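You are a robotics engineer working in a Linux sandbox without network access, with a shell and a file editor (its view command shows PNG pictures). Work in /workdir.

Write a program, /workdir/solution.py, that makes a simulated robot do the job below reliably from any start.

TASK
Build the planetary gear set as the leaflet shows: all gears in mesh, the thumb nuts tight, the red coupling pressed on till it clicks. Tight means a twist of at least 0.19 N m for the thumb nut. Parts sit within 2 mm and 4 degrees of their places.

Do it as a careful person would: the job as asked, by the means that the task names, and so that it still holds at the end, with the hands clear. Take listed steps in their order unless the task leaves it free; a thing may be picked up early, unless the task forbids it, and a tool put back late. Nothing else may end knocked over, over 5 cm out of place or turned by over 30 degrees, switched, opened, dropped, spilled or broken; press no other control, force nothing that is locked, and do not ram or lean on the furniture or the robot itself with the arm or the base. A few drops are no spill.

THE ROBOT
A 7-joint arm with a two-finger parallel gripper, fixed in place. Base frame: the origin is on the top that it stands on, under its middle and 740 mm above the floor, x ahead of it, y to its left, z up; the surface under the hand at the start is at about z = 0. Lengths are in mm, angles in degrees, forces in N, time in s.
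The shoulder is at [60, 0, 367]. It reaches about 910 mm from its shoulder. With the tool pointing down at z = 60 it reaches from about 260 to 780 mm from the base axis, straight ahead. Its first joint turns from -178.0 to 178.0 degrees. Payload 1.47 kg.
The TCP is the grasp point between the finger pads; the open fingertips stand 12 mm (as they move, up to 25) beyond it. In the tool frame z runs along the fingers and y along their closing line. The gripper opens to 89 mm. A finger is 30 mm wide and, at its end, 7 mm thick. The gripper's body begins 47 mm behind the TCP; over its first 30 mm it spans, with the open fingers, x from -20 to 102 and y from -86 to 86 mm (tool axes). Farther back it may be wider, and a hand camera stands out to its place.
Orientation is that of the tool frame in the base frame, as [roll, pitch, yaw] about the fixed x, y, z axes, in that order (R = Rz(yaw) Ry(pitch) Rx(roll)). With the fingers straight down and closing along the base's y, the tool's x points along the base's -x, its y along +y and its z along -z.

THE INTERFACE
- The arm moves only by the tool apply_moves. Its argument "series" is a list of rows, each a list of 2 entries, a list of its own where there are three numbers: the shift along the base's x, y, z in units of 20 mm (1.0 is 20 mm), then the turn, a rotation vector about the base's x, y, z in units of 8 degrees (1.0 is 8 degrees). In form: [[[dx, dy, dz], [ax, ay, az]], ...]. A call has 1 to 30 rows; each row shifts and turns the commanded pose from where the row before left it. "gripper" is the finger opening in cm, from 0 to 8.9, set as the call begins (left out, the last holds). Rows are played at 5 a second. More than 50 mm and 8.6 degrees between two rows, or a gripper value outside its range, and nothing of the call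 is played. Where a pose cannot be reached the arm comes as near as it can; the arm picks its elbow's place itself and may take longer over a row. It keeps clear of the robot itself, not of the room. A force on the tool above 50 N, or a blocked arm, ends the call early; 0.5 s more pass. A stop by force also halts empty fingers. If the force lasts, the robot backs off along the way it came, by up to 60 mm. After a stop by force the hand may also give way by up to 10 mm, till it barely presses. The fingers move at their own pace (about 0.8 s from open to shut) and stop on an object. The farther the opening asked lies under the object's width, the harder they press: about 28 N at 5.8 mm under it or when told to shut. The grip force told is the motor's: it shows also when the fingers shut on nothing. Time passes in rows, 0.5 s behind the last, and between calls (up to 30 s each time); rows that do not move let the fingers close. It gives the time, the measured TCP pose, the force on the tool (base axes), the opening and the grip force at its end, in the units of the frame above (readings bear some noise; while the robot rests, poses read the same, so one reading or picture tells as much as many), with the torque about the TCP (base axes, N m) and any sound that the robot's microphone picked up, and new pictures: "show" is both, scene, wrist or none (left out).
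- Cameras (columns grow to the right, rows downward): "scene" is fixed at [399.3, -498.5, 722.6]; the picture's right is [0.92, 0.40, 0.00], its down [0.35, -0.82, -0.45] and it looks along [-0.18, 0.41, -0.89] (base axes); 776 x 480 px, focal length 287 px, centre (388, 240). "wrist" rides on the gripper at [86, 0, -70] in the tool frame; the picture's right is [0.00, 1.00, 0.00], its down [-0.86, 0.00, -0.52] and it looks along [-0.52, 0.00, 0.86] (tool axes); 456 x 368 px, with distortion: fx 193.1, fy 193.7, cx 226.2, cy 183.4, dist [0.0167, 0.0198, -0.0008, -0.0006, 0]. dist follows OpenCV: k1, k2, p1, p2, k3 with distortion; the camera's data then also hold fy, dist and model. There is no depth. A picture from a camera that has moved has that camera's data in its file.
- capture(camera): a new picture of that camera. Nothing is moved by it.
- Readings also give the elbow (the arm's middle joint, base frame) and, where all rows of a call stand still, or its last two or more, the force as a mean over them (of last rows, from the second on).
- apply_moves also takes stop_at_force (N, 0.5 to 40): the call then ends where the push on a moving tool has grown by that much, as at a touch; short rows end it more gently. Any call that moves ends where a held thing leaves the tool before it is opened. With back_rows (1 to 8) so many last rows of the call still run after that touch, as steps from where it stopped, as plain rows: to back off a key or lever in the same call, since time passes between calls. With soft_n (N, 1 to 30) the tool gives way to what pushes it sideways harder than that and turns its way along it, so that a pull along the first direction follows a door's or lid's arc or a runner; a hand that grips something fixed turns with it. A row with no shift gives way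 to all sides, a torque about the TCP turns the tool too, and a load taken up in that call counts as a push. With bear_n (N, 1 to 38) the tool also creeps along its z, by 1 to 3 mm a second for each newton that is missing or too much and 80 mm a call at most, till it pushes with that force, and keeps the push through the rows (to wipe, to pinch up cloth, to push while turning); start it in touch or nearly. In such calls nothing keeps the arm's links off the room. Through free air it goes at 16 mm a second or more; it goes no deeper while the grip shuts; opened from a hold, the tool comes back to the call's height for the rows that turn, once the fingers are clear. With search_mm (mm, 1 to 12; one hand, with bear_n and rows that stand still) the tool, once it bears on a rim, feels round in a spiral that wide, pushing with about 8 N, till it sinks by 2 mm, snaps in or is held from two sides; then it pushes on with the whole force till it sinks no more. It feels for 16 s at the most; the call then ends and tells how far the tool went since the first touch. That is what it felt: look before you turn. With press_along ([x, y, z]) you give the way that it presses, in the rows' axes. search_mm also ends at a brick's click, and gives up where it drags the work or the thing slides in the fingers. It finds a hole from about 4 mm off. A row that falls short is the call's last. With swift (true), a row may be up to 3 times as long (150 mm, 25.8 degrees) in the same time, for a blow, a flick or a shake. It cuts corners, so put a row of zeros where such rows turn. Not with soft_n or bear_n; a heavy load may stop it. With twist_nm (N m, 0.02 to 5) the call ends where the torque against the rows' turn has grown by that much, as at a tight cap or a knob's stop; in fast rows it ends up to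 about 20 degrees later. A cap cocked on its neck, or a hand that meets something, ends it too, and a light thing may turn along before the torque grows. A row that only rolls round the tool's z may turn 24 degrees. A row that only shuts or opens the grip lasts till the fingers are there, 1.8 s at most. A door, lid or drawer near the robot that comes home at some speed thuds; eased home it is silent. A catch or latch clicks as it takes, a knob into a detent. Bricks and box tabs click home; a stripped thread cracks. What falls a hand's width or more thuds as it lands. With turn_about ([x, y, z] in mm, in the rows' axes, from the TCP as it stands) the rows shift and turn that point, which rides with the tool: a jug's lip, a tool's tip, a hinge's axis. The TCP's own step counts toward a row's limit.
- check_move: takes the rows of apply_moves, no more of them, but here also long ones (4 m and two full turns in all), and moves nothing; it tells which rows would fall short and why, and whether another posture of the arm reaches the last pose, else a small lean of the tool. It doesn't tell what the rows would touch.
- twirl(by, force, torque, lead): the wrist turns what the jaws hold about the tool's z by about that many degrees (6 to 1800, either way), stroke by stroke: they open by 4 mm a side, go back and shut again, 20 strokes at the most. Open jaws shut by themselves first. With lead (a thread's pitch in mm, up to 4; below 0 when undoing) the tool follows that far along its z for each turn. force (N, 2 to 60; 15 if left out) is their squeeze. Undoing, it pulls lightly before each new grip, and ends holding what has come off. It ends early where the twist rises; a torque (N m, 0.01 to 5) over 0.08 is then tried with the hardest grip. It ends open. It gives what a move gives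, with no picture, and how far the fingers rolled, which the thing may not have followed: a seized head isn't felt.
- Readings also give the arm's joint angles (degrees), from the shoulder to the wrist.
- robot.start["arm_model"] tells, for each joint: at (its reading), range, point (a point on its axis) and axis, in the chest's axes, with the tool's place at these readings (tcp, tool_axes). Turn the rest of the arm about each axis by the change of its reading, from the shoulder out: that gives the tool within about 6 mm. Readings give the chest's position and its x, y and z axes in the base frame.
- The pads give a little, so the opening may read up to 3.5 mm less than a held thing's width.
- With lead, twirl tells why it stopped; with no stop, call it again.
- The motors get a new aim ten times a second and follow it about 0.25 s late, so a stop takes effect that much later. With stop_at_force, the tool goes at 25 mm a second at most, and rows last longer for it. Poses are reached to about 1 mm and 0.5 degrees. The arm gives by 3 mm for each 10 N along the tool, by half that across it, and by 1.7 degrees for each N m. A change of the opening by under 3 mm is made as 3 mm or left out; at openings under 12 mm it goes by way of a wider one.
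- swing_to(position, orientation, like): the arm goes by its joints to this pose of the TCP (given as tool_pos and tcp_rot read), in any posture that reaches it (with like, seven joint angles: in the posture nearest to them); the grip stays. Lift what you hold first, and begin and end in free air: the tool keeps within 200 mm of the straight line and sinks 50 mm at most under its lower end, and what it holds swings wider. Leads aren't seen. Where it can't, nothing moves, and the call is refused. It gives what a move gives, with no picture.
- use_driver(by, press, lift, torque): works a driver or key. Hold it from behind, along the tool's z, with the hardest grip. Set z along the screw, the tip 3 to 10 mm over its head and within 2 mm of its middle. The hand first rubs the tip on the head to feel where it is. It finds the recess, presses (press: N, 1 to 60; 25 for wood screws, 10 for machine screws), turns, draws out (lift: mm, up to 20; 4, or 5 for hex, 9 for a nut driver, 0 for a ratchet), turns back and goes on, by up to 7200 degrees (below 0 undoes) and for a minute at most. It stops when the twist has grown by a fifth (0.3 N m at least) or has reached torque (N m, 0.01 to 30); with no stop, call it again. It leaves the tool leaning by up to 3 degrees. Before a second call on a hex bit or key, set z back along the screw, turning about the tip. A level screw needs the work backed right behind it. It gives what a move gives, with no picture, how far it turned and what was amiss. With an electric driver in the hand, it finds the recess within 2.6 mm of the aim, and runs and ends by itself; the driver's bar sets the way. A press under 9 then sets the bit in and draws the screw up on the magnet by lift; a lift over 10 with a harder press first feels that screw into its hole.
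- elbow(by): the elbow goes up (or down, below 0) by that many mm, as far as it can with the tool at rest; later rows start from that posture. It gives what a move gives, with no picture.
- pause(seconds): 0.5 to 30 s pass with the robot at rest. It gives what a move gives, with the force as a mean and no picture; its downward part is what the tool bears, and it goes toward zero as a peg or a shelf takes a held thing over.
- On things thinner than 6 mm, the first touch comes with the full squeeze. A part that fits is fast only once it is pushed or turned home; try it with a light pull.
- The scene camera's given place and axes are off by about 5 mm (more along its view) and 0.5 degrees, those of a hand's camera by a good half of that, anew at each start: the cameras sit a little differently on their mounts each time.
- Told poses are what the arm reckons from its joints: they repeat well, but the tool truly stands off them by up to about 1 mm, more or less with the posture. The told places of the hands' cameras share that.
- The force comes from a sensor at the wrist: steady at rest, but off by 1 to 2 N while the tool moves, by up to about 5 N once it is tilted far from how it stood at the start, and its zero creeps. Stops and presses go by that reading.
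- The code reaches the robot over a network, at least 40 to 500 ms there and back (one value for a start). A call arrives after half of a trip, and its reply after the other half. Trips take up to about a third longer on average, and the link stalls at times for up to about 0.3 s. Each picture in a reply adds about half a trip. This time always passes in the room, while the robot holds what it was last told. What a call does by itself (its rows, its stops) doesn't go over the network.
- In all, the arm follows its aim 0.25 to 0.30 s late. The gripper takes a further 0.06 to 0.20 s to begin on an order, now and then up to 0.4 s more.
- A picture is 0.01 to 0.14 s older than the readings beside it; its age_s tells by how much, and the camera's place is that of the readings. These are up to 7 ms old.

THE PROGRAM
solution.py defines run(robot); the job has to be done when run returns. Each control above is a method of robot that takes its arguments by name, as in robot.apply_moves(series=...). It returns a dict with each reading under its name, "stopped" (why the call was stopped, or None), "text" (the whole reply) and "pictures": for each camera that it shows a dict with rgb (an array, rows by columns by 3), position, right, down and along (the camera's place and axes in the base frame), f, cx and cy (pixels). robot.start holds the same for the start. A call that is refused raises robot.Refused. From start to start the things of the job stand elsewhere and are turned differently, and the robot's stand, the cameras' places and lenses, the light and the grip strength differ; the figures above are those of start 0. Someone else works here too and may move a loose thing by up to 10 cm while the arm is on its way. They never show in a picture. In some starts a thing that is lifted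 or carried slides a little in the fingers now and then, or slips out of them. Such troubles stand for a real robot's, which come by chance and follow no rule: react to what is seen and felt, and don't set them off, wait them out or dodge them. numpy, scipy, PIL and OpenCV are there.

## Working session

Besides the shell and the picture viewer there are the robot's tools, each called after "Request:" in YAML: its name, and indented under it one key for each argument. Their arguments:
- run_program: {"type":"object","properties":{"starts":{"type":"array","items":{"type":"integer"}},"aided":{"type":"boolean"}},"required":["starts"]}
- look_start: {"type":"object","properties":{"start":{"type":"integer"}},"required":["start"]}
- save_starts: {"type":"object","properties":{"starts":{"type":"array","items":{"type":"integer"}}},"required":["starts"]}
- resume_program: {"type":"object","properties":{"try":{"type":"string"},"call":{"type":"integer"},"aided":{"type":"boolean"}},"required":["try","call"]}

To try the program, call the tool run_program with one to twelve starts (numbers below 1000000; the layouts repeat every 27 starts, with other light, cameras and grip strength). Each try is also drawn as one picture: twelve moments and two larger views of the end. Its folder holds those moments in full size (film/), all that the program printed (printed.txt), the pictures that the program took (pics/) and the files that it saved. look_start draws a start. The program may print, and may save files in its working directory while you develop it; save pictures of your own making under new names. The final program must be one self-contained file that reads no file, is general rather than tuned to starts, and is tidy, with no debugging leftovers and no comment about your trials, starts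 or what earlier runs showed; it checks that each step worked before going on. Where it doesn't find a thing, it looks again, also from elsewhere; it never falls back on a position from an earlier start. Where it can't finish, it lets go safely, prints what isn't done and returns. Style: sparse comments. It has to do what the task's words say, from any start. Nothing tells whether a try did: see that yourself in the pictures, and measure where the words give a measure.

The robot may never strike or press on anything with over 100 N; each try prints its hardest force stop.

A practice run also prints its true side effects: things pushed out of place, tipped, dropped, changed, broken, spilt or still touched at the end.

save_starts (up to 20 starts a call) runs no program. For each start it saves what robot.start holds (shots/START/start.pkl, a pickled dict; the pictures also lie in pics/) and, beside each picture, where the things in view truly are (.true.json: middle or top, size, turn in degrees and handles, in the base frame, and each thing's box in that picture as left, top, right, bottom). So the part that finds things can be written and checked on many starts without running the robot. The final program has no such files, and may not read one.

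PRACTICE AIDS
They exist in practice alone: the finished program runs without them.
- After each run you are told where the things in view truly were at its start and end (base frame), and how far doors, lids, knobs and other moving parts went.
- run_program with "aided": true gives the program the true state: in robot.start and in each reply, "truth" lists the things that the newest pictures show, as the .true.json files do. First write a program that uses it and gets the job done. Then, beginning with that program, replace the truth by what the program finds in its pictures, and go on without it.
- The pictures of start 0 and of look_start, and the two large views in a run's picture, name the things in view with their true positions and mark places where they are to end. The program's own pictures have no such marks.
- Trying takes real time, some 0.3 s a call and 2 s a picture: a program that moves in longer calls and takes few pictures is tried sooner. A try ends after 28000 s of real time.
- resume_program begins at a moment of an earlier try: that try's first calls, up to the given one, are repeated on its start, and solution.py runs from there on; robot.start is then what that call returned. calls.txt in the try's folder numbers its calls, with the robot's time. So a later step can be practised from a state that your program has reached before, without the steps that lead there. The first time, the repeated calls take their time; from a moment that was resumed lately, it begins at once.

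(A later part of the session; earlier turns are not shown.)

Request:
run_program:
  starts: [38,40,36,30,33,42,39,53,44,45,46,48]
  aided: true

```text
start 38: the program ran to its end; ended at 1162 s after 504 calls; force stops 0; side effects: none; picture: runs/019_start38/film.png
truly, at the start (base frame, mm): planet carrier middle [434.0, 80.0, 32.0], turned -81.0 degrees; ring gear middle [227.0, -16.0, 7.0], turned 158.0 degrees; planet pin middle [802.0, -50.0, 25.0], turned -130.0 degrees; planet gear middle [685.0, 84.0, 12.0], turned 31.0 degrees; planet pin middle [569.0, 70.0, 25.0], turned -21.0 degrees; planet gear middle [544.0, -48.0, 12.0], turned -148.0 degrees; planet pin middle [779.0, 51.0, 25.0], turned 57.0 degrees; planet gear middle [716.0, -57.0, 12.0], turned -132.0 degrees; bronze bush middle [655.0, 197.0, 7.0], turned 129.0 degrees; sun gear middle [841.0, 47.0, 35.0], turned 96.0 degrees; carrier cover middle [174.0, 162.0, 9.0], turned 176.0 degrees; thumb nut middle [459.0, -110.0, 12.0], turned -149.0 degrees; thumb nut middle [617.0, -62.0, 12.0], turned -148.0 degrees; thumb nut middle [610.0, 9.0, 12.0], turned -159.0 degrees; drive coupling middle [458.0, -49.0, 13.0], turned 149.0 degrees
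truly, at the end (base frame, mm): planet carrier middle [434.0, 81.0, 32.0], turned -81.0 degrees; ring gear middle [435.0, 80.0, 29.0], turned -82.0 degrees; planet pin middle [422.0, 49.0, 30.0], turned -160.0 degrees; planet gear middle [468.0, 86.0, 34.0], turned -56.0 degrees; planet pin middle [468.0, 86.0, 30.0], turned -13.0 degrees; planet gear middle [243.0, -154.0, 16.0], turned 19.0 degrees; planet pin middle [413.0, 107.0, 30.0], turned 114.0 degrees; planet gear middle [716.0, -57.0, 12.0], turned -132.0 degrees; bronze bush middle [434.0, 80.0, 14.0], turned 164.0 degrees; sun gear middle [841.0, 47.0, 35.0], turned 96.0 degrees; carrier cover middle [174.0, 162.0, 9.0], turned 176.0 degrees; thumb nut middle [459.0, -110.0, 12.0], turned -149.0 degrees; thumb nut middle [617.0, -62.0, 12.0], turned -148.0 degrees; thumb nut middle [610.0, 9.0, 12.0], turned -159.0 degrees; drive coupling middle [458.0, -49.0, 13.0], turned 149.0 degrees; leaflet middle [490.0, 372.0, 133.0], turned 0.0 degrees
bush: the bush slipped out of the fingers
pin: the pin slipped out of the fingers
pin: the pin slipped out of the fingers
pin: the pin slipped out of the fingers
pin: the pin slipped out of the fingers
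planet: the planet slipped out of the fingers
Stopped: time limit of this test. Not done: planet, planet, sun, cover, nut, nut, nut, coupling

start 40: the program ran to its end; ended at 1201 s after 524 calls; force stops 0; side effects: none; picture: runs/019_start40/film.png
truly, at the start (base frame, mm): planet carrier middle [476.0, 94.0, 32.0], turned 11.0 degrees; ring gear middle [267.0, -89.0, 7.0], turned 95.0 degrees; planet pin middle [521.0, -38.0, 25.0], turned 74.0 degrees; planet gear middle [674.0, -35.0, 12.0], turned -61.0 degrees; planet pin middle [771.0, 286.0, 25.0], turned -138.0 degrees; planet gear middle [620.0, 61.0, 12.0], turned -44.0 degrees; planet pin middle [499.0, 222.0, 25.0], turned -175.0 degrees; planet gear middle [608.0, -111.0, 12.0], turned 17.0 degrees; bronze bush middle [281.0, 25.0, 7.0], turned 27.0 degrees; sun gear middle [816.0, 150.0, 40.0], turned 0.0 degrees; carrier cover middle [229.0, 197.0, 9.0], turned -80.0 degrees; thumb nut middle [714.0, 87.0, 12.0], turned 143.0 degrees; thumb nut middle [735.0, -70.0, 12.0], turned 112.0 degrees; thumb nut middle [611.0, -44.0, 12.0], turned -37.0 degrees; drive coupling middle [348.0, 102.0, 13.0], turned 43.0 degrees
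truly, at the end (base frame, mm): planet carrier middle [476.0, 94.0, 32.0], turned 11.0 degrees; ring gear middle [475.0, 95.0, 29.0], turned 177.0 degrees; planet pin middle [469.0, 128.0, 30.0], turned 72.0 degrees; planet gear middle [469.0, 127.0, 34.0], turned -72.0 degrees; planet pin middle [508.0, 83.0, 30.0], turned 158.0 degrees; planet gear middle [444.0, 233.0, 12.0], turned 62.0 degrees; planet pin middle [450.0, 73.0, 30.0], turned 179.0 degrees; planet gear middle [450.0, 73.0, 34.0], turned 171.0 degrees; bronze bush middle [476.0, 94.0, 14.0], turned -2.0 degrees; sun gear middle [816.0, 150.0, 40.0], turned 0.0 degrees; carrier cover middle [229.0, 197.0, 9.0], turned -80.0 degrees; thumb nut middle [714.0, 87.0, 12.0], turned 143.0 degrees; thumb nut middle [735.0, -70.0, 12.0], turned 112.0 degrees; thumb nut middle [611.0, -44.0, 12.0], turned -37.0 degrees; drive coupling middle [348.0, 102.0, 13.0], turned 43.0 degrees; leaflet middle [525.0, 379.0, 133.0], turned -3.0 degrees
planet: the planet is not where it was seen
planet: the planet slipped out of the fingers
planet: the planet slipped out of the fingers
Stopped: time limit of this test. Not done: planet, sun, cover, nut, nut, nut, coupling

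start 36: the program ran to its end; ended at 4219 s after 1750 calls; force stops 0; side effects: none; picture: runs/019_start36/film.png
truly, at the start (base frame, mm): planet carrier middle [295.0, -440.0, 32.0], turned -50.0 degrees; ring gear middle [534.0, -527.0, 7.0], turned 153.0 degrees; planet pin middle [387.0, -310.0, 25.0], turned 110.0 degrees; planet gear middle [131.0, -228.0, 12.0], turned -2.0 degrees; planet pin middle [202.0, -549.0, 25.0], turned 132.0 degrees; planet gear middle [162.0, -382.0, 12.0], turned -33.0 degrees; planet pin middle [64.0, -195.0, 25.0], turned 169.0 degrees; planet gear middle [224.0, -189.0, 12.0], turned -97.0 degrees; bronze bush middle [439.0, -353.0, 7.0], turned -114.0 degrees; sun gear middle [211.0, -332.0, 35.0], turned 180.0 degrees; carrier cover middle [403.0, -680.0, 9.0], turned -62.0 degrees; thumb nut middle [341.0, -244.0, 12.0], turned 42.0 degrees; thumb nut middle [154.0, -506.0, 12.0], turned 54.0 degrees; thumb nut middle [53.0, -413.0, 12.0], turned 69.0 degrees; drive coupling middle [361.0, -553.0, 13.0], turned -137.0 degrees; leaflet middle [20.0, -650.0, 133.0], turned 140.0 degrees
truly, at the end (base frame, mm): planet carrier middle [293.0, -438.0, 32.0], turned -50.0 degrees; ring gear middle [294.0, -438.0, 29.0], turned 117.0 degrees; planet pin middle [319.0, -416.0, 30.0], turned 124.0 degrees; planet gear middle [131.0, -228.0, 12.0], turned -2.0 degrees; planet pin middle [262.0, -427.0, 30.0], turned 159.0 degrees; planet gear middle [162.0, -382.0, 12.0], turned -33.0 degrees; planet pin middle [279.0, -457.0, 23.0], turned -157.0 degrees; planet gear middle [224.0, -189.0, 12.0], turned -97.0 degrees; bronze bush middle [294.0, -438.0, 14.0], turned -129.0 degrees; sun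 gear middle [211.0, -332.0, 35.0], turned 180.0 degrees; carrier cover middle [403.0, -680.0, 9.0], turned -62.0 degrees; thumb nut middle [341.0, -244.0, 12.0], turned 42.0 degrees; thumb nut middle [154.0, -506.0, 12.0], turned 54.0 degrees; thumb nut middle [53.0, -413.0, 12.0], turned 69.0 degrees; drive coupling middle [361.0, -553.0, 13.0], turned -137.0 degrees; leaflet middle [20.0, -650.0, 133.0], turned 140.0 degrees
pin: the pin slipped out of the fingers
Stopped: the pin could not be fitted. Not done: pin, planet, planet, planet, sun, cover, nut, nut, nut, coupling

start 30: the program ran to its end; ended at 4640 s after 1812 calls; force stops 0; side effects: none; picture: runs/019_start30/film.png
truly, at the start (base frame, mm): planet carrier middle [502.0, -48.0, 32.0], turned 180.0 degrees; ring gear middle [714.0, 62.0, 7.0], turned -167.0 degrees; planet pin middle [684.0, -155.0, 25.0], turned -134.0 degrees; planet gear middle [546.0, -196.0, 12.0], turned 110.0 degrees; planet pin middle [344.0, 19.0, 25.0], turned -132.0 degrees; planet gear middle [232.0, -255.0, 12.0], turned -135.0 degrees; planet pin middle [405.0, -232.0, 25.0], turned 8.0 degrees; planet gear middle [345.0, -62.0, 12.0], turned -149.0 degrees; bronze bush middle [664.0, -54.0, 7.0], turned 136.0 degrees; sun gear middle [257.0, 99.0, 35.0], turned 173.0 degrees; carrier cover middle [832.0, -164.0, 9.0], turned -67.0 degrees; thumb nut middle [474.0, -156.0, 12.0], turned 149.0 degrees; thumb nut middle [390.0, -135.0, 12.0], turned -106.0 degrees; thumb nut middle [503.0, 64.0, 12.0], turned 78.0 degrees; drive coupling middle [828.0, -37.0, 13.0], turned -46.0 degrees; leaflet middle [526.0, -388.0, 133.0], turned 173.0 degrees
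truly, at the end (base frame, mm): planet carrier middle [502.0, -48.0, 32.0], turned 180.0 degrees; ring gear middle [501.0, -48.0, 29.0], turned -166.0 degrees; planet pin middle [684.0, -155.0, 25.0], turned -134.0 degrees; planet gear middle [546.0, -196.0, 12.0], turned 110.0 degrees; planet pin middle [344.0, 19.0, 25.0], turned -132.0 degrees; planet gear middle [232.0, -255.0, 12.0], turned -135.0 degrees; planet pin middle [477.0, -42.0, 22.0], turned 21.0 degrees; planet gear middle [345.0, -62.0, 12.0], turned -149.0 degrees; bronze bush middle [502.0, -48.0, 14.0], turned 162.0 degrees; sun gear middle [257.0, 99.0, 35.0], turned 173.0 degrees; carrier cover middle [832.0, -164.0, 9.0], turned -67.0 degrees; thumb nut middle [474.0, -156.0, 12.0], turned 149.0 degrees; thumb nut middle [390.0, -135.0, 12.0], turned -106.0 degrees; thumb nut middle [503.0, 64.0, 12.0], turned 78.0 degrees; drive coupling middle [828.0, -37.0, 13.0], turned -46.0 degrees; leaflet middle [526.0, -388.0, 133.0], turned 173.0 degrees
ring: the ring is not where it was seen
pin: the pin slipped out of the fingers
Stopped: the pin could not be fitted. Not done: pin, pin, pin, planet, planet, planet, sun, cover, nut, nut, nut, coupling

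start 33: the program ran to its end; ended at 5263 s after 2096 calls; force stops 0; side effects: none; picture: runs/019_start33/film.png
truly, at the start (base frame, mm): planet carrier middle [448.0, -60.0, 32.0], turned 179.0 degrees; ring gear middle [665.0, 26.0, 7.0], turned 75.0 degrees; planet pin middle [331.0, 80.0, 25.0], turned -162.0 degrees; planet gear middle [302.0, -79.0, 12.0], turned -43.0 degrees; planet pin middle [368.0, -175.0, 25.0], turned 14.0 degrees; planet gear middle [335.0, -6.0, 12.0], turned 100.0 degrees; planet pin middle [361.0, -236.0, 25.0], turned 40.0 degrees; planet gear middle [259.0, 99.0, 12.0], turned 18.0 degrees; bronze bush middle [618.0, -200.0, 7.0], turned 178.0 degrees; sun gear middle [175.0, -223.0, 35.0], turned -20.0 degrees; carrier cover middle [848.0, 82.0, 9.0], turned -23.0 degrees; thumb nut middle [523.0, 111.0, 12.0], turned 63.0 degrees; thumb nut middle [453.0, 125.0, 12.0], turned -44.0 degrees; thumb nut middle [377.0, 76.0, 12.0], turned 18.0 degrees; drive coupling middle [677.0, -167.0, 13.0], turned -137.0 degrees; leaflet middle [380.0, -376.0, 133.0], turned 177.0 degrees
truly, at the end (base frame, mm): planet carrier middle [448.0, -62.0, 32.0], turned 179.0 degrees; ring gear middle [449.0, -62.0, 29.0], turned 71.0 degrees; planet pin middle [480.0, -46.0, 31.0], turned -170.0 degrees; planet gear middle [447.0, -96.0, 34.0], turned 32.0 degrees; planet pin middle [419.0, -44.0, 30.0], turned -48.0 degrees; planet gear middle [459.0, -50.0, 33.0], turned -6.0 degrees; planet pin middle [447.0, -96.0, 30.0], turned 53.0 degrees; planet gear middle [259.0, 99.0, 12.0], turned 18.0 degrees; bronze bush middle [448.0, -62.0, 14.0], turned -150.0 degrees; sun gear middle [175.0, -223.0, 35.0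], turned -20.0 degrees; carrier cover middle [848.0, 82.0, 9.0], turned -23.0 degrees; thumb nut middle [523.0, 111.0, 12.0], turned 63.0 degrees; thumb nut middle [453.0, 125.0, 12.0], turned -44.0 degrees; thumb nut middle [377.0, 76.0, 12.0], turned 18.0 degrees; drive coupling middle [677.0, -167.0, 13.0], turned -137.0 degrees; leaflet middle [380.0, -376.0, 133.0], turned 177.0 degrees
pin: the pin slipped out of the fingers
pin: the pin is not on its seat
pin: the pin slipped out of the fingers
pin: the pin slipped out of the fingers
planet: the planet slipped out of the fingers
planet: the planet slipped out of the fingers
Stopped: the planet could not be fitted. Not done: planet, planet, sun, cover, nut, nut, nut, coupling

start 42: the program ran to its end; ended at 4688 s after 2269 calls; force stops 0; side effects: none; picture: runs/019_start42/film.png
truly, at the start (base frame, mm): planet carrier middle [504.0, -133.0, 32.0], turned -177.0 degrees; ring gear middle [668.0, 5.0, 7.0], turned -84.0 degrees; planet pin middle [387.0, -63.0, 25.0], turned 88.0 degrees; planet gear middle [362.0, 20.0, 12.0], turned 128.0 degrees; planet pin middle [247.0, -25.0, 25.0], turned -67.0 degrees; planet gear middle [535.0, 56.0, 12.0], turned 24.0 degrees; planet pin middle [275.0, -266.0, 25.0], turned 100.0 degrees; planet gear middle [387.0, -261.0, 12.0], turned 113.0 degrees; bronze bush middle [616.0, -164.0, 7.0], turned 173.0 degrees; sun gear middle [347.0, -117.0, 35.0], turned -85.0 degrees; carrier cover middle [694.0, -186.0, 9.0], turned -179.0 degrees; thumb nut middle [328.0, -257.0, 12.0], turned -173.0 degrees; thumb nut middle [594.0, -247.0, 12.0], turned 108.0 degrees; thumb nut middle [276.0, -164.0, 12.0], turned 171.0 degrees; drive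 coupling middle [830.0, -249.0, 13.0], turned -29.0 degrees
truly, at the end (base frame, mm): planet carrier middle [504.0, -133.0, 32.0], turned -177.0 degrees; ring gear middle [505.0, -134.0, 29.0], turned -79.0 degrees; planet pin middle [533.0, -115.0, 30.0], turned 111.0 degrees; planet gear middle [533.0, -115.0, 34.0], turned 81.0 degrees; planet pin middle [475.0, -118.0, 30.0], turned 41.0 degrees; planet gear middle [506.0, -167.0, 34.0], turned 106.0 degrees; planet pin middle [506.0, -167.0, 30.0], turned 120.0 degrees; planet gear middle [475.0, -118.0, 34.0], turned 8.0 degrees; bronze bush middle [505.0, -133.0, 14.0], turned -145.0 degrees; sun gear middle [346.0, -285.0, 13.0], turned 75.0 degrees; carrier cover middle [694.0, -186.0, 9.0], turned -179.0 degrees; thumb nut middle [326.0, -259.0, 12.0], turned -180.0 degrees; thumb nut middle [594.0, -247.0, 12.0], turned 108.0 degrees; thumb nut middle [276.0, -164.0, 12.0], turned 171.0 degrees; drive coupling middle [830.0, -249.0, 13.0], turned -29.0 degrees; leaflet middle [495.0, -400.0, 133.0], turned -180.0 degrees
ring: the ring slipped out of the fingers
pin: the pin slipped out of the fingers
planet: the planet slipped out of the fingers
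planet: the planet slipped out of the fingers
planet: the planet slipped out of the fingers
planet: the fingers missed the planet
planet: the planet is not where it was seen
planet: the fingers missed the planet
planet: the planet is not where it was seen
planet: the fingers missed the planet
planet: the planet is not where it was seen
planet: the sun slipped out of the fingers
planet: the planet is not where it was seen
planet: the planet slipped out of the fingers
Stopped: time limit of this test. Not done: sun, cover, nut, nut, nut, coupling

start 39: the program ran to its end; ended at 2907 s after 1378 calls; force stops 0; side effects: pg nut0 on the floor; pg nut1 on the floor; picture: runs/019_start39/film.png
truly, at the start (base frame, mm): planet carrier middle [528.0, 178.0, 32.0], turned -18.0 degrees; ring gear middle [378.0, 67.0, 7.0], turned 44.0 degrees; planet pin middle [467.0, 356.0, 25.0], turned 19.0 degrees; planet gear middle [564.0, 354.0, 12.0], turned -94.0 degrees; planet pin middle [402.0, 316.0, 25.0], turned 131.0 degrees; planet gear middle [641.0, 394.0, 12.0], turned 39.0 degrees; planet pin middle [642.0, 312.0, 25.0], turned -53.0 degrees; planet gear middle [739.0, 331.0, 12.0], turned -74.0 degrees; bronze bush middle [209.0, 38.0, 7.0], turned -141.0 degrees; sun gear middle [479.0, 466.0, 35.0], turned -121.0 degrees; carrier cover middle [255.0, 250.0, 9.0], turned 3.0 degrees; thumb nut middle [331.0, 368.0, 12.0], turned 6.0 degrees; thumb nut middle [699.0, 422.0, 12.0], turned 81.0 degrees; thumb nut middle [508.0, 566.0, 12.0], turned -69.0 degrees; drive coupling middle [411.0, -43.0, 13.0], turned 40.0 degrees
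truly, at the end (base frame, mm): planet carrier middle [528.0, 178.0, 32.0], turned -18.0 degrees; ring gear middle [528.0, 178.0, 29.0], turned 79.0 degrees; planet pin middle [495.0, 170.0, 30.0], turned 41.0 degrees; planet pin middle [538.0, 210.0, 30.0], turned 149.0 degrees; planet gear middle [495.0, 171.0, 34.0], turned 113.0 degrees; planet pin middle [551.0, 153.0, 30.0], turned -35.0 degrees; planet gear middle [551.0, 153.0, 34.0], turned -54.0 degrees; sun gear middle [528.0, 178.0, 47.0], turned -98.0 degrees; carrier cover middle [528.0, 178.0, 57.0], turned -17.0 degrees; thumb nut middle [1395.0, 510.0, -728.0], turned -86.0 degrees; thumb nut middle [1414.0, -424.0, -728.0], turned -172.0 degrees; thumb nut middle [563.0, 186.0, 65.0], turned 18.0 degrees; drive coupling middle [411.0, -43.0, 13.0], turned 40.0 degrees
nut: the nut slipped out of the fingers
nut: the nut slipped out of the fingers
nut: the fingers missed the nut
nut: the fingers missed the nut
nut: the fingers missed the nut
nut: the fingers missed the nut
nut: the fingers missed the nut
nut: the fingers missed the nut
nut: the fingers missed the nut
nut: the fingers missed the nut
nut: the fingers missed the nut
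nut: the fingers missed the nut
nut: the fingers missed the nut
Stopped: the nut could not be fitted. Not done: nut, nut, coupling

start 53: the program ran to its end; ended at 1663 s after 1014 calls; force stops 0; side effects: none; picture: runs/019_start53/film.png
truly, at the start (base frame, mm): planet carrier middle [499.0, 79.0, 32.0], turned -2.0 degrees; ring gear middle [239.0, -26.0, 7.0], turned 78.0 degrees; planet pin middle [509.0, 215.0, 25.0], turned -98.0 degrees; planet gear middle [442.0, 224.0, 12.0], turned 135.0 degrees; planet pin middle [563.0, 235.0, 25.0], turned -176.0 degrees; planet gear middle [614.0, 218.0, 12.0], turned 99.0 degrees; planet pin middle [748.0, 205.0, 25.0], turned 5.0 degrees; planet gear middle [595.0, -65.0, 12.0], turned -95.0 degrees; bronze bush middle [641.0, 36.0, 7.0], turned 93.0 degrees; sun gear middle [793.0, -20.0, 35.0], turned -114.0 degrees; carrier cover middle [260.0, 178.0, 9.0], turned -51.0 degrees; thumb nut middle [369.0, 200.0, 12.0], turned 38.0 degrees; thumb nut middle [733.0, -43.0, 12.0], turned 2.0 degrees; thumb nut middle [723.0, 317.0, 12.0], turned -154.0 degrees; drive coupling middle [152.0, 163.0, 13.0], turned 27.0 degrees; leaflet middle [455.0, 393.0, 133.0], turned -4.0 degrees
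truly, at the end (base frame, mm): planet carrier middle [498.0, 78.0, 32.0], turned -1.0 degrees; ring gear middle [498.0, 79.0, 29.0], turned 172.0 degrees; planet pin middle [499.0, 112.0, 30.0], turned -120.0 degrees; planet gear middle [499.0, 112.0, 34.0], turned 133.0 degrees; planet pin middle [468.0, 62.0, 30.0], turned 168.0 degrees; planet gear middle [527.0, 61.0, 34.0], turned 156.0 degrees; planet pin middle [527.0, 61.0, 30.0], turned 6.0 degrees; planet gear middle [468.0, 62.0, 34.0], turned 11.0 degrees; sun gear middle [498.0, 79.0, 47.0], turned -118.0 degrees; carrier cover middle [498.0, 78.0, 56.0], turned -121.0 degrees; thumb nut middle [497.0, 42.0, 65.0], turned 147.0 degrees; thumb nut middle [529.0, 96.0, 65.0], turned 7.0 degrees; thumb nut middle [467.0, 97.0, 65.0], turned 49.0 degrees; drive coupling middle [152.0, 163.0, 13.0], turned 27.0 degrees; leaflet middle [455.0, 393.0, 133.0], turned -4.0 degrees
cover: the cover slipped out of the fingers
nut: the nut slipped out of the fingers
nut: the nut slipped out of the fingers
nut: the nut slipped out of the fingers
Stopped: time limit of this test. Not done: coupling

start 44: the program ran to its end; ended at 1226 s after 692 calls; force stops 0; side effects: none; picture: runs/019_start44/film.png
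truly, at the start (base frame, mm): planet carrier middle [541.0, -5.0, 32.0], turned 108.0 degrees; ring gear middle [757.0, 88.0, 7.0], turned -1.0 degrees; planet pin middle [252.0, -37.0, 25.0], turned 87.0 degrees; planet gear middle [196.0, 132.0, 12.0], turned 150.0 degrees; planet pin middle [484.0, -129.0, 25.0], turned -119.0 degrees; planet gear middle [518.0, 143.0, 12.0], turned 37.0 degrees; planet pin middle [254.0, 3.0, 25.0], turned 123.0 degrees; planet gear middle [233.0, -206.0, 12.0], turned 10.0 degrees; bronze bush middle [317.0, -15.0, 7.0], turned 9.0 degrees; sun gear middle [319.0, -182.0, 35.0], turned -56.0 degrees; carrier cover middle [868.0, -63.0, 9.0], turned 38.0 degrees; thumb nut middle [329.0, 29.0, 12.0], turned -97.0 degrees; thumb nut middle [411.0, 3.0, 12.0], turned -69.0 degrees; thumb nut middle [409.0, -65.0, 12.0], turned 82.0 degrees; drive coupling middle [704.0, -68.0, 13.0], turned -120.0 degrees
truly, at the end (base frame, mm): planet carrier middle [540.0, -5.0, 32.0], turned 108.0 degrees; ring gear middle [540.0, -5.0, 29.0], turned -33.0 degrees; planet pin middle [565.0, -27.0, 30.0], turned 121.0 degrees; planet gear middle [546.0, 29.0, 34.0], turned 30.0 degrees; planet pin middle [508.0, -15.0, 30.0], turned -129.0 degrees; planet gear middle [508.0, -16.0, 34.0], turned -41.0 degrees; planet pin middle [547.0, 28.0, 30.0], turned 136.0 degrees; planet gear middle [565.0, -27.0, 34.0], turned 151.0 degrees; sun gear middle [540.0, -5.0, 47.0], turned -130.0 degrees; carrier cover middle [540.0, -5.0, 57.0], turned -132.0 degrees; thumb nut middle [329.0, 29.0, 12.0], turned -97.0 degrees; thumb nut middle [402.0, -5.0, 11.0], turned -54.0 degrees; thumb nut middle [513.0, 19.0, 65.0], turned -35.0 degrees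; drive coupling middle [704.0, -68.0, 13.0], turned -120.0 degrees; leaflet middle [579.0, -285.0, 133.0], turned 178.0 degrees
planet: the planet slipped out of the fingers
sun: the sun slipped out of the fingers
cover: the cover slipped out of the fingers
nut: the nut slipped out of the fingers
Stopped: time limit of this test. Not done: nut, nut, coupling

start 45: the program ran to its end; ended at 1400 s after 532 calls; force stops 0; side effects: none; picture: runs/019_start45/film.png
truly, at the start (base frame, mm): planet carrier middle [503.0, -112.0, 32.0], turned -102.0 degrees; ring gear middle [315.0, -205.0, 7.0], turned 0.0 degrees; planet pin middle [526.0, 12.0, 25.0], turned -14.0 degrees; planet gear middle [628.0, -307.0, 12.0], turned 160.0 degrees; planet pin middle [435.0, 18.0, 25.0], turned 49.0 degrees; planet gear middle [431.0, -253.0, 12.0], turned -154.0 degrees; planet pin middle [640.0, -133.0, 25.0], turned -33.0 degrees; planet gear middle [637.0, -207.0, 12.0], turned 70.0 degrees; bronze bush middle [414.0, -314.0, 7.0], turned -54.0 degrees; sun gear middle [769.0, 65.0, 35.0], turned 168.0 degrees; carrier cover middle [329.0, -70.0, 9.0], turned 4.0 degrees; thumb nut middle [659.0, 3.0, 12.0], turned 152.0 degrees; thumb nut middle [704.0, -204.0, 12.0], turned 122.0 degrees; thumb nut middle [759.0, -269.0, 12.0], turned 23.0 degrees; drive coupling middle [196.0, -269.0, 13.0], turned 149.0 degrees; leaflet middle [462.0, 171.0, 133.0], turned -7.0 degrees
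truly, at the end (base frame, mm): planet carrier middle [503.0, -112.0, 32.0], turned -102.0 degrees; ring gear middle [504.0, -111.0, 29.0], turned 23.0 degrees; planet pin middle [355.0, -188.0, 9.0], turned -90.0 degrees; planet gear middle [628.0, -307.0, 12.0], turned 160.0 degrees; planet pin middle [536.0, -118.0, 30.0], turned 45.0 degrees; planet gear middle [431.0, -253.0, 12.0], turned -154.0 degrees; planet pin middle [640.0, -133.0, 25.0], turned -33.0 degrees; planet gear middle [637.0, -207.0, 12.0], turned 70.0 degrees; bronze bush middle [503.0, -112.0, 14.0], turned 22.0 degrees; sun gear middle [769.0, 65.0, 35.0], turned 168.0 degrees; carrier cover middle [329.0, -70.0, 9.0], turned 4.0 degrees; thumb nut middle [659.0, 3.0, 12.0], turned 152.0 degrees; thumb nut middle [704.0, -204.0, 12.0], turned 122.0 degrees; thumb nut middle [759.0, -269.0, 12.0], turned 23.0 degrees; drive coupling middle [196.0, -269.0, 13.0], turned 149.0 degrees; leaflet middle [462.0, 171.0, 133.0], turned -7.0 degrees
ring: the ring slipped out of the fingers
bush: the bush slipped out of the fingers
pin: the pin slipped out of the fingers
Stopped: time limit of this test. Not done: pin, pin, planet, planet, planet, sun, cover, nut, nut, nut, coupling

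start 46: the program ran to its end; ended at 1278 s after 679 calls; force stops 0; side effects: none; picture: runs/019_start46/film.png
truly, at the start (base frame, mm): planet carrier middle [481.0, 55.0, 32.0], turned 90.0 degrees; ring gear middle [685.0, -52.0, 7.0], turned 13.0 degrees; planet pin middle [480.0, 161.0, 25.0], turned -8.0 degrees; planet gear middle [267.0, -158.0, 12.0], turned 108.0 degrees; planet pin middle [252.0, -35.0, 25.0], turned 80.0 degrees; planet gear middle [350.0, 49.0, 12.0], turned 142.0 degrees; planet pin middle [247.0, 141.0, 25.0], turned 74.0 degrees; planet gear middle [335.0, -27.0, 12.0], turned 146.0 degrees; bronze bush middle [448.0, -153.0, 7.0], turned 36.0 degrees; sun gear middle [132.0, -202.0, 35.0], turned -89.0 degrees; carrier cover middle [842.0, -41.0, 9.0], turned -26.0 degrees; thumb nut middle [394.0, -104.0, 12.0], turned -72.0 degrees; thumb nut middle [525.0, -169.0, 12.0], turned 124.0 degrees; thumb nut middle [365.0, -167.0, 12.0], turned 63.0 degrees; drive coupling middle [546.0, -91.0, 13.0], turned 60.0 degrees; leaflet middle [450.0, -339.0, 133.0], turned 175.0 degrees
truly, at the end (base frame, mm): planet carrier middle [473.0, 52.0, 32.0], turned 91.0 degrees; ring gear middle [473.0, 52.0, 29.0], turned -12.0 degrees; planet pin middle [440.0, 51.0, 30.0], turned -1.0 degrees; planet gear middle [489.0, 82.0, 34.0], turned 120.0 degrees; planet pin middle [489.0, 82.0, 30.0], turned 87.0 degrees; planet gear middle [440.0, 51.0, 34.0], turned -145.0 degrees; planet pin middle [491.0, 23.0, 30.0], turned 117.0 degrees; planet gear middle [491.0, 23.0, 34.0], turned -168.0 degrees; sun gear middle [473.0, 52.0, 47.0], turned -102.0 degrees; carrier cover middle [473.0, 52.0, 57.0],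 turned 91.0 degrees; thumb nut middle [455.0, 83.0, 65.0], turned -122.0 degrees; thumb nut middle [557.0, 126.0, 12.0], turned -53.0 degrees; thumb nut middle [365.0, -167.0, 12.0], turned 63.0 degrees; drive coupling middle [569.0, -96.0, 13.0], turned 44.0 degrees; leaflet middle [450.0, -339.0, 133.0], turned 175.0 degrees
bush: the bush is not where it was seen
sun: the sun slipped out of the fingers
sun: the sun is not where it was seen
cover: the cover slipped out of the fingers
nut: the nut slipped out of the fingers
Stopped: time limit of this test. Not done: nut, nut, coupling

start 48: the program ran to its end; ended at 1227 s after 774 calls; force stops 0; side effects: none; picture: runs/019_start48/film.png
truly, at the start (base frame, mm): planet carrier middle [500.0, 35.0, 32.0], turned 180.0 degrees; ring gear middle [697.0, 135.0, 7.0], turned -160.0 degrees; planet pin middle [640.0, -5.0, 25.0], turned 21.0 degrees; planet gear middle [363.0, 39.0, 12.0], turned 115.0 degrees; planet pin middle [333.0, -112.0, 25.0], turned -172.0 degrees; planet gear middle [219.0, 166.0, 12.0], turned -122.0 degrees; planet pin middle [496.0, -80.0, 25.0], turned 7.0 degrees; planet gear middle [446.0, 178.0, 12.0], turned 149.0 degrees; bronze bush middle [536.0, 155.0, 7.0], turned 137.0 degrees; sun gear middle [442.0, -131.0, 35.0], turned -176.0 degrees; carrier cover middle [865.0, 55.0, 9.0], turned 165.0 degrees; thumb nut middle [231.0, -132.0, 12.0], turned 24.0 degrees; thumb nut middle [344.0, 136.0, 12.0], turned 46.0 degrees; thumb nut middle [265.0, 33.0, 12.0], turned 177.0 degrees; drive coupling middle [863.0, -52.0, 13.0], turned -93.0 degrees; leaflet middle [475.0, -285.0, 133.0], turned 177.0 degrees
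truly, at the end (base frame, mm): planet carrier middle [500.0, 35.0, 32.0], turned 180.0 degrees; ring gear middle [499.0, 36.0, 29.0], turned -174.0 degrees; planet pin middle [529.0, 52.0, 30.0], turned 25.0 degrees; planet gear middle [530.0, 52.0, 34.0], turned 36.0 degrees; planet pin middle [471.0, 52.0, 30.0], turned -146.0 degrees; planet gear middle [471.0, 52.0, 34.0], turned -62.0 degrees; planet pin middle [499.0, 1.0, 30.0], turned 14.0 degrees; planet gear middle [499.0, 1.0, 34.0], turned 131.0 degrees; sun gear middle [500.0, 35.0, 47.0], turned 142.0 degrees; carrier cover middle [500.0, 35.0, 57.0], turned 179.0 degrees; thumb nut middle [196.0, -94.0, 12.0], turned 26.0 degrees; thumb nut middle [415.0, -125.0, 12.0], turned 71.0 degrees; thumb nut middle [469.0, 17.0, 65.0], turned 149.0 degrees; drive coupling middle [863.0, -52.0, 13.0], turned -93.0 degrees; leaflet middle [475.0, -285.0, 133.0], turned 177.0 degrees
sun: the sun slipped out of the fingers
sun: the sun slipped out of the fingers
cover: the cover slipped out of the fingers
nut: the nut slipped out of the fingers
nut: the nut slipped out of the fingers
Stopped: time limit of this test. Not done: nut, nut, coupling
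```

```bash
cd /workdir
cat > dev/brief.py <<'EOF'
"""brief.py RUN [from] [to]: condensed notes"""
import sys,re
L=open(f'runs/{sys.argv[1]}/notes.txt').read().split('\n'); a=int(sys.argv[2]) if len(sys.argv)>2 else 0; b=int(sys.argv[3]) if len(sys.argv)>3 else 1e9
out=[]
for l in L:
    w=l.split()
    if len(w)<3 or not w[0].isdigit() or not a<=int(w[0])<=b: continue
    l=re.sub(r'\[\s+','[',re.sub(r'\s+',' ',l)); r=lambda s:re.sub(r'(-?\d\d+)\.\d*',r'\1',s)
    k=w[2]; body=l.split(' ',2)[2]
    if k=='DROP': out.append(f'\n{w[0]} {w[1]} '+r(body))
    elif k=='HUNT': out.append(w[0]+' '+r(re.sub(r' dyaw.*','',body)))
    elif k=='GRASP': out.append(w[0]+' '+r(re.sub(r' gf.*','',body)))
    elif k=='RECOVER' and 'slipped' not in l: out.append('REC'+body.split(':',1)[1])
    elif k=='SETDOWN': out.append(r(body))
    elif k=='INSERT': out.append(f'{w[0]} {w[1]} '+re.sub(r' foot.*','',body))
    elif k=='STOP': out.append('STOP'+r(body[4:60]))
    elif k=='sight' and ' lean 0.0/0' not in l: out.append(r(re.sub(r'moved \[.*?\] | dyaw.*','',body)))
print('; '.join(out))
EOF
for s in 38 40 45; do echo "== $s"; python3 dev/brief.py 019_start$s; done
```

```text
== 38
35 GRASP ring [227 -16 0. ] tilt 0.0 cost 7.93 op 15; 45 t117 INSERT ring 0 True; 57 GRASP bush [655 196 0. ] tilt 0.0 cost 20 op 23; 
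62 t149 DROP bush [-5.45 61 74 ]; 99 HUNT bush 5 0.72 [497 90 43] err[0.6 -0.3 0.4] lean 0.9/0; 104 GRASP bush [497 90 36] tilt 0.9 cost 21 op 23; 117 t282 INSERT bush 0 True; 128 GRASP pin [569 69 0. ] tilt 0.0 cost -7.14 op 12; 
133 t308 DROP pin [-21 -62 74 ]; 170 HUNT pin 5 0.56 [373 92 61] err[0.5 -0.6 0.1] lean 0.3/0; 177 GRASP pin [373 92 36] tilt 0.3 cost -3.95 op 12; 190 t458 INSERT pin 0 True; 201 GRASP pin [779 50 0. ] tilt 10 cost 2.29 op 12; 
206 t490 DROP pin [-1.39 19 74 ]; 243 HUNT pin 5 0.49 [461 100 30] err[0.9 -0.3 -0.6] lean 54/58; 250 GRASP pin [442 94 15 ] tilt 0.71 cost 59 op 12; SETDOWN 0.0 [526 208 0. ]; 272 GRASP pin [525 207 0. ] tilt 0.0 cost -7.14 op 12; 282 t659 INSERT pin 1 True; 293 GRASP pin [802 -50 0. ] tilt 15 cost 4.59 op 12; STOP [802 -49 107] [0. 0.7 0.6] stopped in row 3: the ; sight pin 1.11 edge 0.47 err[0.8 -1.1 -0.5] lean 97/97; 324 GRASP pin [801 -5.5 11 ] tilt 12 cost 149 op 20; SETDOWN 97 [532 182 11 ]; sight pin 1.28 edge 0.57 err[1.7 -1.3 -0.5] lean 97/97; 343 GRASP pin [533 181 11 ] tilt 32 cost 55 op 12; SETDOWN 0.0 [290 208 0. ]; 367 GRASP pin [289 207 0. ] tilt 0.0 cost -5.34 op 12; 
372 t845 DROP pin [-9.07 -17 74 ]; 409 HUNT pin 5 0.58 [415 90 39] err[0.5 -0.9 0.1] lean 0.3/0; 416 GRASP pin [415 90 14] tilt 0.32 cost 28 op 12; 427 t984 INSERT pin 2 True; 439 GRASP planet [544 -48 0. ] tilt 0.0 cost 3.06 op 21; 
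444 t1014 DROP planet [31 -25 74 ]; 481 HUNT planet 5 0.28 [436 51 37] err[-248 -32 25] lean 98/0; 489 GRASP planet [685 82 0. ] tilt 0.0 cost 3.06 op 21; 499 t1151 INSERT planet 0 True
== 40
35 GRASP ring [268 -88 0. ] tilt 0.0 cost -3.77 op 15; 45 t112 INSERT ring 0 True; 57 GRASP bush [281 25 0. ] tilt 10 cost 29 op 23; SETDOWN 0.0 [370 -10 0. ]; 81 GRASP bush [370 -10 0. ] tilt 0.0 cost 16 op 23; 88 t175 INSERT bush 0 True; 99 GRASP pin [521 -36 0. ] tilt 0.0 cost -5.94 op 12; 111 t225 INSERT pin 0 True; 122 GRASP pin [499 224 0. ] tilt 0.0 cost -6.54 op 11; 132 t257 INSERT pin 1 True; 144 GRASP pin [771 287 0. ] tilt 35 cost 34 op 12; SETDOWN 0.0 [469 -36 0. ]; 167 GRASP pin [470 -35 0. ] tilt 0.0 cost -7.14 op 12; 174 t326 INSERT pin 2 True; REC the planet is not where it was seen; 212 GRASP planet [619 62 0. ] tilt 0.0 cost 3.06 op 21; 
217 t410 DROP planet [1.96 79 74 ]; 249 GRASP planet [674 -33 0. ] tilt 0.0 cost 4.26 op 21; 257 t495 INSERT planet 0 True; 269 GRASP planet [677 -105 0. ] tilt 0.0 cost 3.06 op 21; 
274 t524 DROP planet [4.29 -9.75 74 ]; 311 HUNT planet 5 0.74 [479 88 33] err[0.4 1. -0.3] lean 0.6/0; 352 HUNT planet 5 0.72 [478 88 33] err[-0.1 1.4 -0.2] lean 0.2/0; 395 HUNT planet 5 0.73 [477 88 33] err[-0.1 1.8 -0.4] lean 0.9/0; 438 HUNT planet 5 0.74 [478 88 33] err[-0.1 1.8 -0.4] lean 0.7/0; 481 HUNT planet 5 0.74 [477 88 33] err[0.2 1.7 -0.3] lean 0.3/0; 488 GRASP planet [477 88 21] tilt 39 cost 120 op 21; SETDOWN 0.0 [527 -40 0. ]; 511 GRASP planet [528 -40 0. ] tilt 0.0 cost 3.06 op 21; 519 t1191 INSERT planet 1 True
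== 45
35 GRASP ring [315 -204 0. ] tilt 0.0 cost -6.73 op 15; 
40 t112 DROP ring [59 -20 74 ]; 77 HUNT ring 5 0.68 [472 -145 31] err[-0.2 0.4 -0.4] lean 12/12; 84 GRASP ring [473 -144 24 ] tilt 12 cost 26 op 15; 95 t253 INSERT ring 0 True; 107 GRASP bush [414 -313 0. ] tilt 0.0 cost 18 op 23; 
112 t284 DROP bush [-18 -40 74 ]; 149 HUNT bush 5 0.59 [487 -95 21] err[0. 0.8 0.4] lean 178/180; 156 GRASP bush [487 -95 28] tilt 15 cost 184 op 18; SETDOWN 90 [350 -247 12 ]; sight bush 1.46 edge 0.63 err[0.6 0.6 -0. ] lean 90/90; 186 GRASP bush [348 -250 12 ] tilt 10 cost 67 op 23; SETDOWN 0.0 [381 -311 0. ]; 210 GRASP bush [382 -312 0. ] tilt 0.0 cost 17 op 23; 220 t517 INSERT bush 0 True; 231 GRASP pin [525 13 0. ] tilt 0.0 cost -7.14 op 12; 
236 t546 DROP pin [-20 -47 74 ]; 275 HUNT pin 5 0.44 [497 -78 22] err[-0.2 1.9 -0.7] lean 97/97; 318 HUNT pin 5 0.47 [506 -79 21] err[-0.6 1.1 -1.2] lean 97/97; 361 HUNT pin 5 0.47 [506 -80 21] err[-0.5 0.6 -1.5] lean 98/97; 404 HUNT pin 5 0.43 [499 -76 21] err[-0.6 -0.2 -1.9] lean 98/97; 448 HUNT pin 5 0.46 [504 -81 21] err[-0.2 0.9 -1.3] lean 98/97; 491 HUNT pin 5 0.46 [507 -81 21] err[0.5 0.6 -1.2] lean 97/97; 498 GRASP pin [487 -96 25 ] tilt 10 cost 199 op 20; SETDOWN 97 [335 -172 11 ]; 518 GRASP pin [435 18 0. ] tilt 0.0 cost -5.34 op 12; 527 t1390 INSERT pin 0 True
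```

```bash
cd /workdir && echo "== 36"; python3 dev/brief.py 019_start36 100 700 | cut -c1-1500;  echo "== 30"; python3 dev/brief.py 019_start30 0 600 | cut -c1-1800; echo "== 33"; python3 dev/brief.py 019_start33 0 900 | cut -c1-1500
```

```text
== 36
107 t192 INSERT pin 1 True; 118 GRASP pin [64 -194 0. ] tilt 20 cost 7.03 op 11; 
123 t217 DROP pin [-22 0.24 74 ]; 160 HUNT pin 5 0.5 [278 -455 22] err[0.7 -0.4 -0.1] lean 99/99; 202 HUNT pin 5 0.47 [279 -457 22] err[0.5 -0.1 -0.8] lean 98/97; 243 HUNT pin 5 0.48 [279 -456 21] err[0.5 0. -1.1] lean 98/97; 284 HUNT pin 5 0.48 [278 -457 21] err[-0.3 -0.1 -1.8] lean 99/97; 325 HUNT pin 5 0.45 [279 -456 21] err[0.3 0. -1. ] lean 99/97; 367 HUNT pin 5 0.46 [279 -456 22] err[0.3 0.1 -1. ] lean 98/97; 408 HUNT pin 5 0.47 [279 -457 21] err[0.3 -0.1 -1.2] lean 98/97; 449 HUNT pin 5 0.48 [279 -457 21] err[0.1 -0.1 -1.3] lean 99/97; 490 HUNT pin 5 0.47 [279 -457 22] err[0.5 -0. -0.8] lean 97/97; 532 HUNT pin 5 0.47 [279 -457 21] err[0.2 -0.2 -1.3] lean 98/97; 575 HUNT pin 5 0.45 [279 -456 22] err[0.5 0.1 -1. ] lean 99/97; 616 HUNT pin 5 0.48 [279 -457 21] err[0.3 -0.1 -1. ] lean 98/97; 657 HUNT pin 5 0.47 [279 -457 21] err[0.3 -0. -1.3] lean 98/97; 698 HUNT pin 5 0.47 [279 -457 21] err[0.2 -0. -1.2] lean 98/97
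== 30
REC the ring is not where it was seen; 61 GRASP ring [788 45 0. ] tilt 0.0 cost -3.81 op 16; 71 t164 INSERT ring 0 True; 83 GRASP bush [662 -51 0. ] tilt 0.0 cost 16 op 23; 93 t196 INSERT bush 0 True; 104 GRASP pin [404 -230 0. ] tilt 0.0 cost -5.34 op 11; 
109 t219 DROP pin [46 -28 74 ]; 146 HUNT pin 5 0.48 [483 -60 22] err[-0.8 1.5 -0.4] lean 99/97; 189 HUNT pin 5 0.53 [475 -45 22] err[-1.3 1.1 -0.3] lean 99/97; 232 HUNT pin 5 0.53 [476 -40 21] err[-1.2 1.2 -0.2] lean 96/95; 275 HUNT pin 5 0.53 [477 -40 21] err[-0.8 1.3 -0.6] lean 96/95; 319 HUNT pin 5 0.53 [475 -37 22 ] err[-1.1 2.2 0.1] lean 98/96; 363 HUNT pin 5 0.53 [475 -41 21] err[-1.1 1.7 -0.9] lean 97/96; 407 HUNT pin 5 0.53 [475 -41 22] err[-1.5 1.9 0.1] lean 96/95; 451 HUNT pin 5 0.55 [476 -41 21] err[-1.4 1.8 -0.2] lean 97/96; 495 HUNT pin 5 0.56 [472 -42 22] err[-0.8 1.9 -0.6] lean 100/97; 538 HUNT pin 5 0.53 [473 -43 22] err[-0.8 1.6 -0.4] lean 99/97; 581 HUNT pin 5 0.55 [473 -43 21] err[-0.8 1.5 -1.2] lean 98/97
== 33
35 GRASP ring [665 26 0. ] tilt 0.0 cost -6.45 op 15; 44 t101 INSERT ring 0 True; 56 GRASP bush [618 -198 0. ] tilt 0.0 cost 16 op 23; 68 t141 INSERT bush 0 True; 79 GRASP pin [362 -235 0. ] tilt 0.0 cost -5.34 op 12; 
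84 t162 DROP pin [13 60 74 ]; 107 HUNT pin 5 0.59 [435 -114 60] err[0.3 1.2 -0. ] lean 0.2/0; REC the pin is not on its seat; 140 HUNT pin 5 0.6 [435 -114 60] err[0. 1.1 -0.4] lean 0.1/0; 147 GRASP pin [434 -114 35] tilt 0.12 cost -6.5 op 12; 161 t322 INSERT pin 0 True; 172 GRASP pin [368 -174 0. ] tilt 0.0 cost -5.94 op 12; 
177 t343 DROP pin [-73 -12 74 ]; 206 GRASP pin [332 81 0. ] tilt 0.0 cost -7.14 op 12; 216 t434 INSERT pin 1 True; sight pin 1.12 edge 0.54 err[-0.1 0.9 -0.5] lean 97/97; 228 GRASP pin [560 -31 11 ] tilt 32 cost 54 op 12; SETDOWN 0.0 [563 -223 0. ]; 249 GRASP pin [563 -222 0. ] tilt 0.0 cost -7.14 op 12; 
254 t483 DROP pin [33 -72 74 ]; sight pin -0.41 edge 0.5 err[0.7 0.8 -0.5] lean 97/97; 297 HUNT pin 5 0.42 [421 76 8.21] err[0.9 0.5 -0.8] lean 99/97; 303 GRASP pin [427 52 12] tilt 34 cost 99 op 12; SETDOWN 0.0 [563 -223 0. ]; 328 GRASP pin [563 -222 0. ] tilt 0.0 cost -6.54 op 12; 338 t643 INSERT pin 2 True; 350 GRASP planet [335 -5.09 0. ] tilt 0.0 cost 3.66 op 21; 
355 t665 DROP planet [69 10 74 ]; 385 GRASP planet [301 -79 0. ] tilt 0.0 cost 10 op 22; 397 t746 INSERT planet 0 True; 409 GRASP planet [306 -30 0. ] tilt 0.0 cost 8.73 op 21; 
414 t771 DROP planet [-9.49 7.43 74 ]; 453 HUNT planet 5 0.39 [457 -51 32] err[2. -1. -1.] lean 144/136; 496 HUNT planet 5 0.53 [456 -48 34] err[0.5 1.3 0.8] lean 136/137; 539 HUNT planet 5 0.53 [457 -49 34] err[-0.4 0.8 0.3] lean 140/138; 582 HUNT planet 5 0.52 [459 -49 33] err[1.8 0.6 -0.3] lean 137/139; 625 HUNT planet 5 0.53 [459 -49 33] err[0.8 0.7 -0.5] lean 137/140; 668 HUNT planet 5 0.59 [459 -49 33] err[0.5 0.8 -0.6] lean 139/140; 711 HUNT planet 5 0.54 [459 -49 33] err[0.7 0.5 -0.5] lean 142/142; 754 HUNT planet 5 0.5 [460 -48 33] err[1.3 1.2 -0.5] lean 137/141; 797 HUNT planet 5 0.62 [459 -49 33] err[0.7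 0.7 -0.8] lean 140/141; 840 HUNT planet 5 0.55 [459 -49 33] err[0.5 0.7 -0.5] lean 139/140; 883 HUNT planet 5 0.59 [459 -49 33] err[0.5 0.8 -0.5] lean 139/140
```

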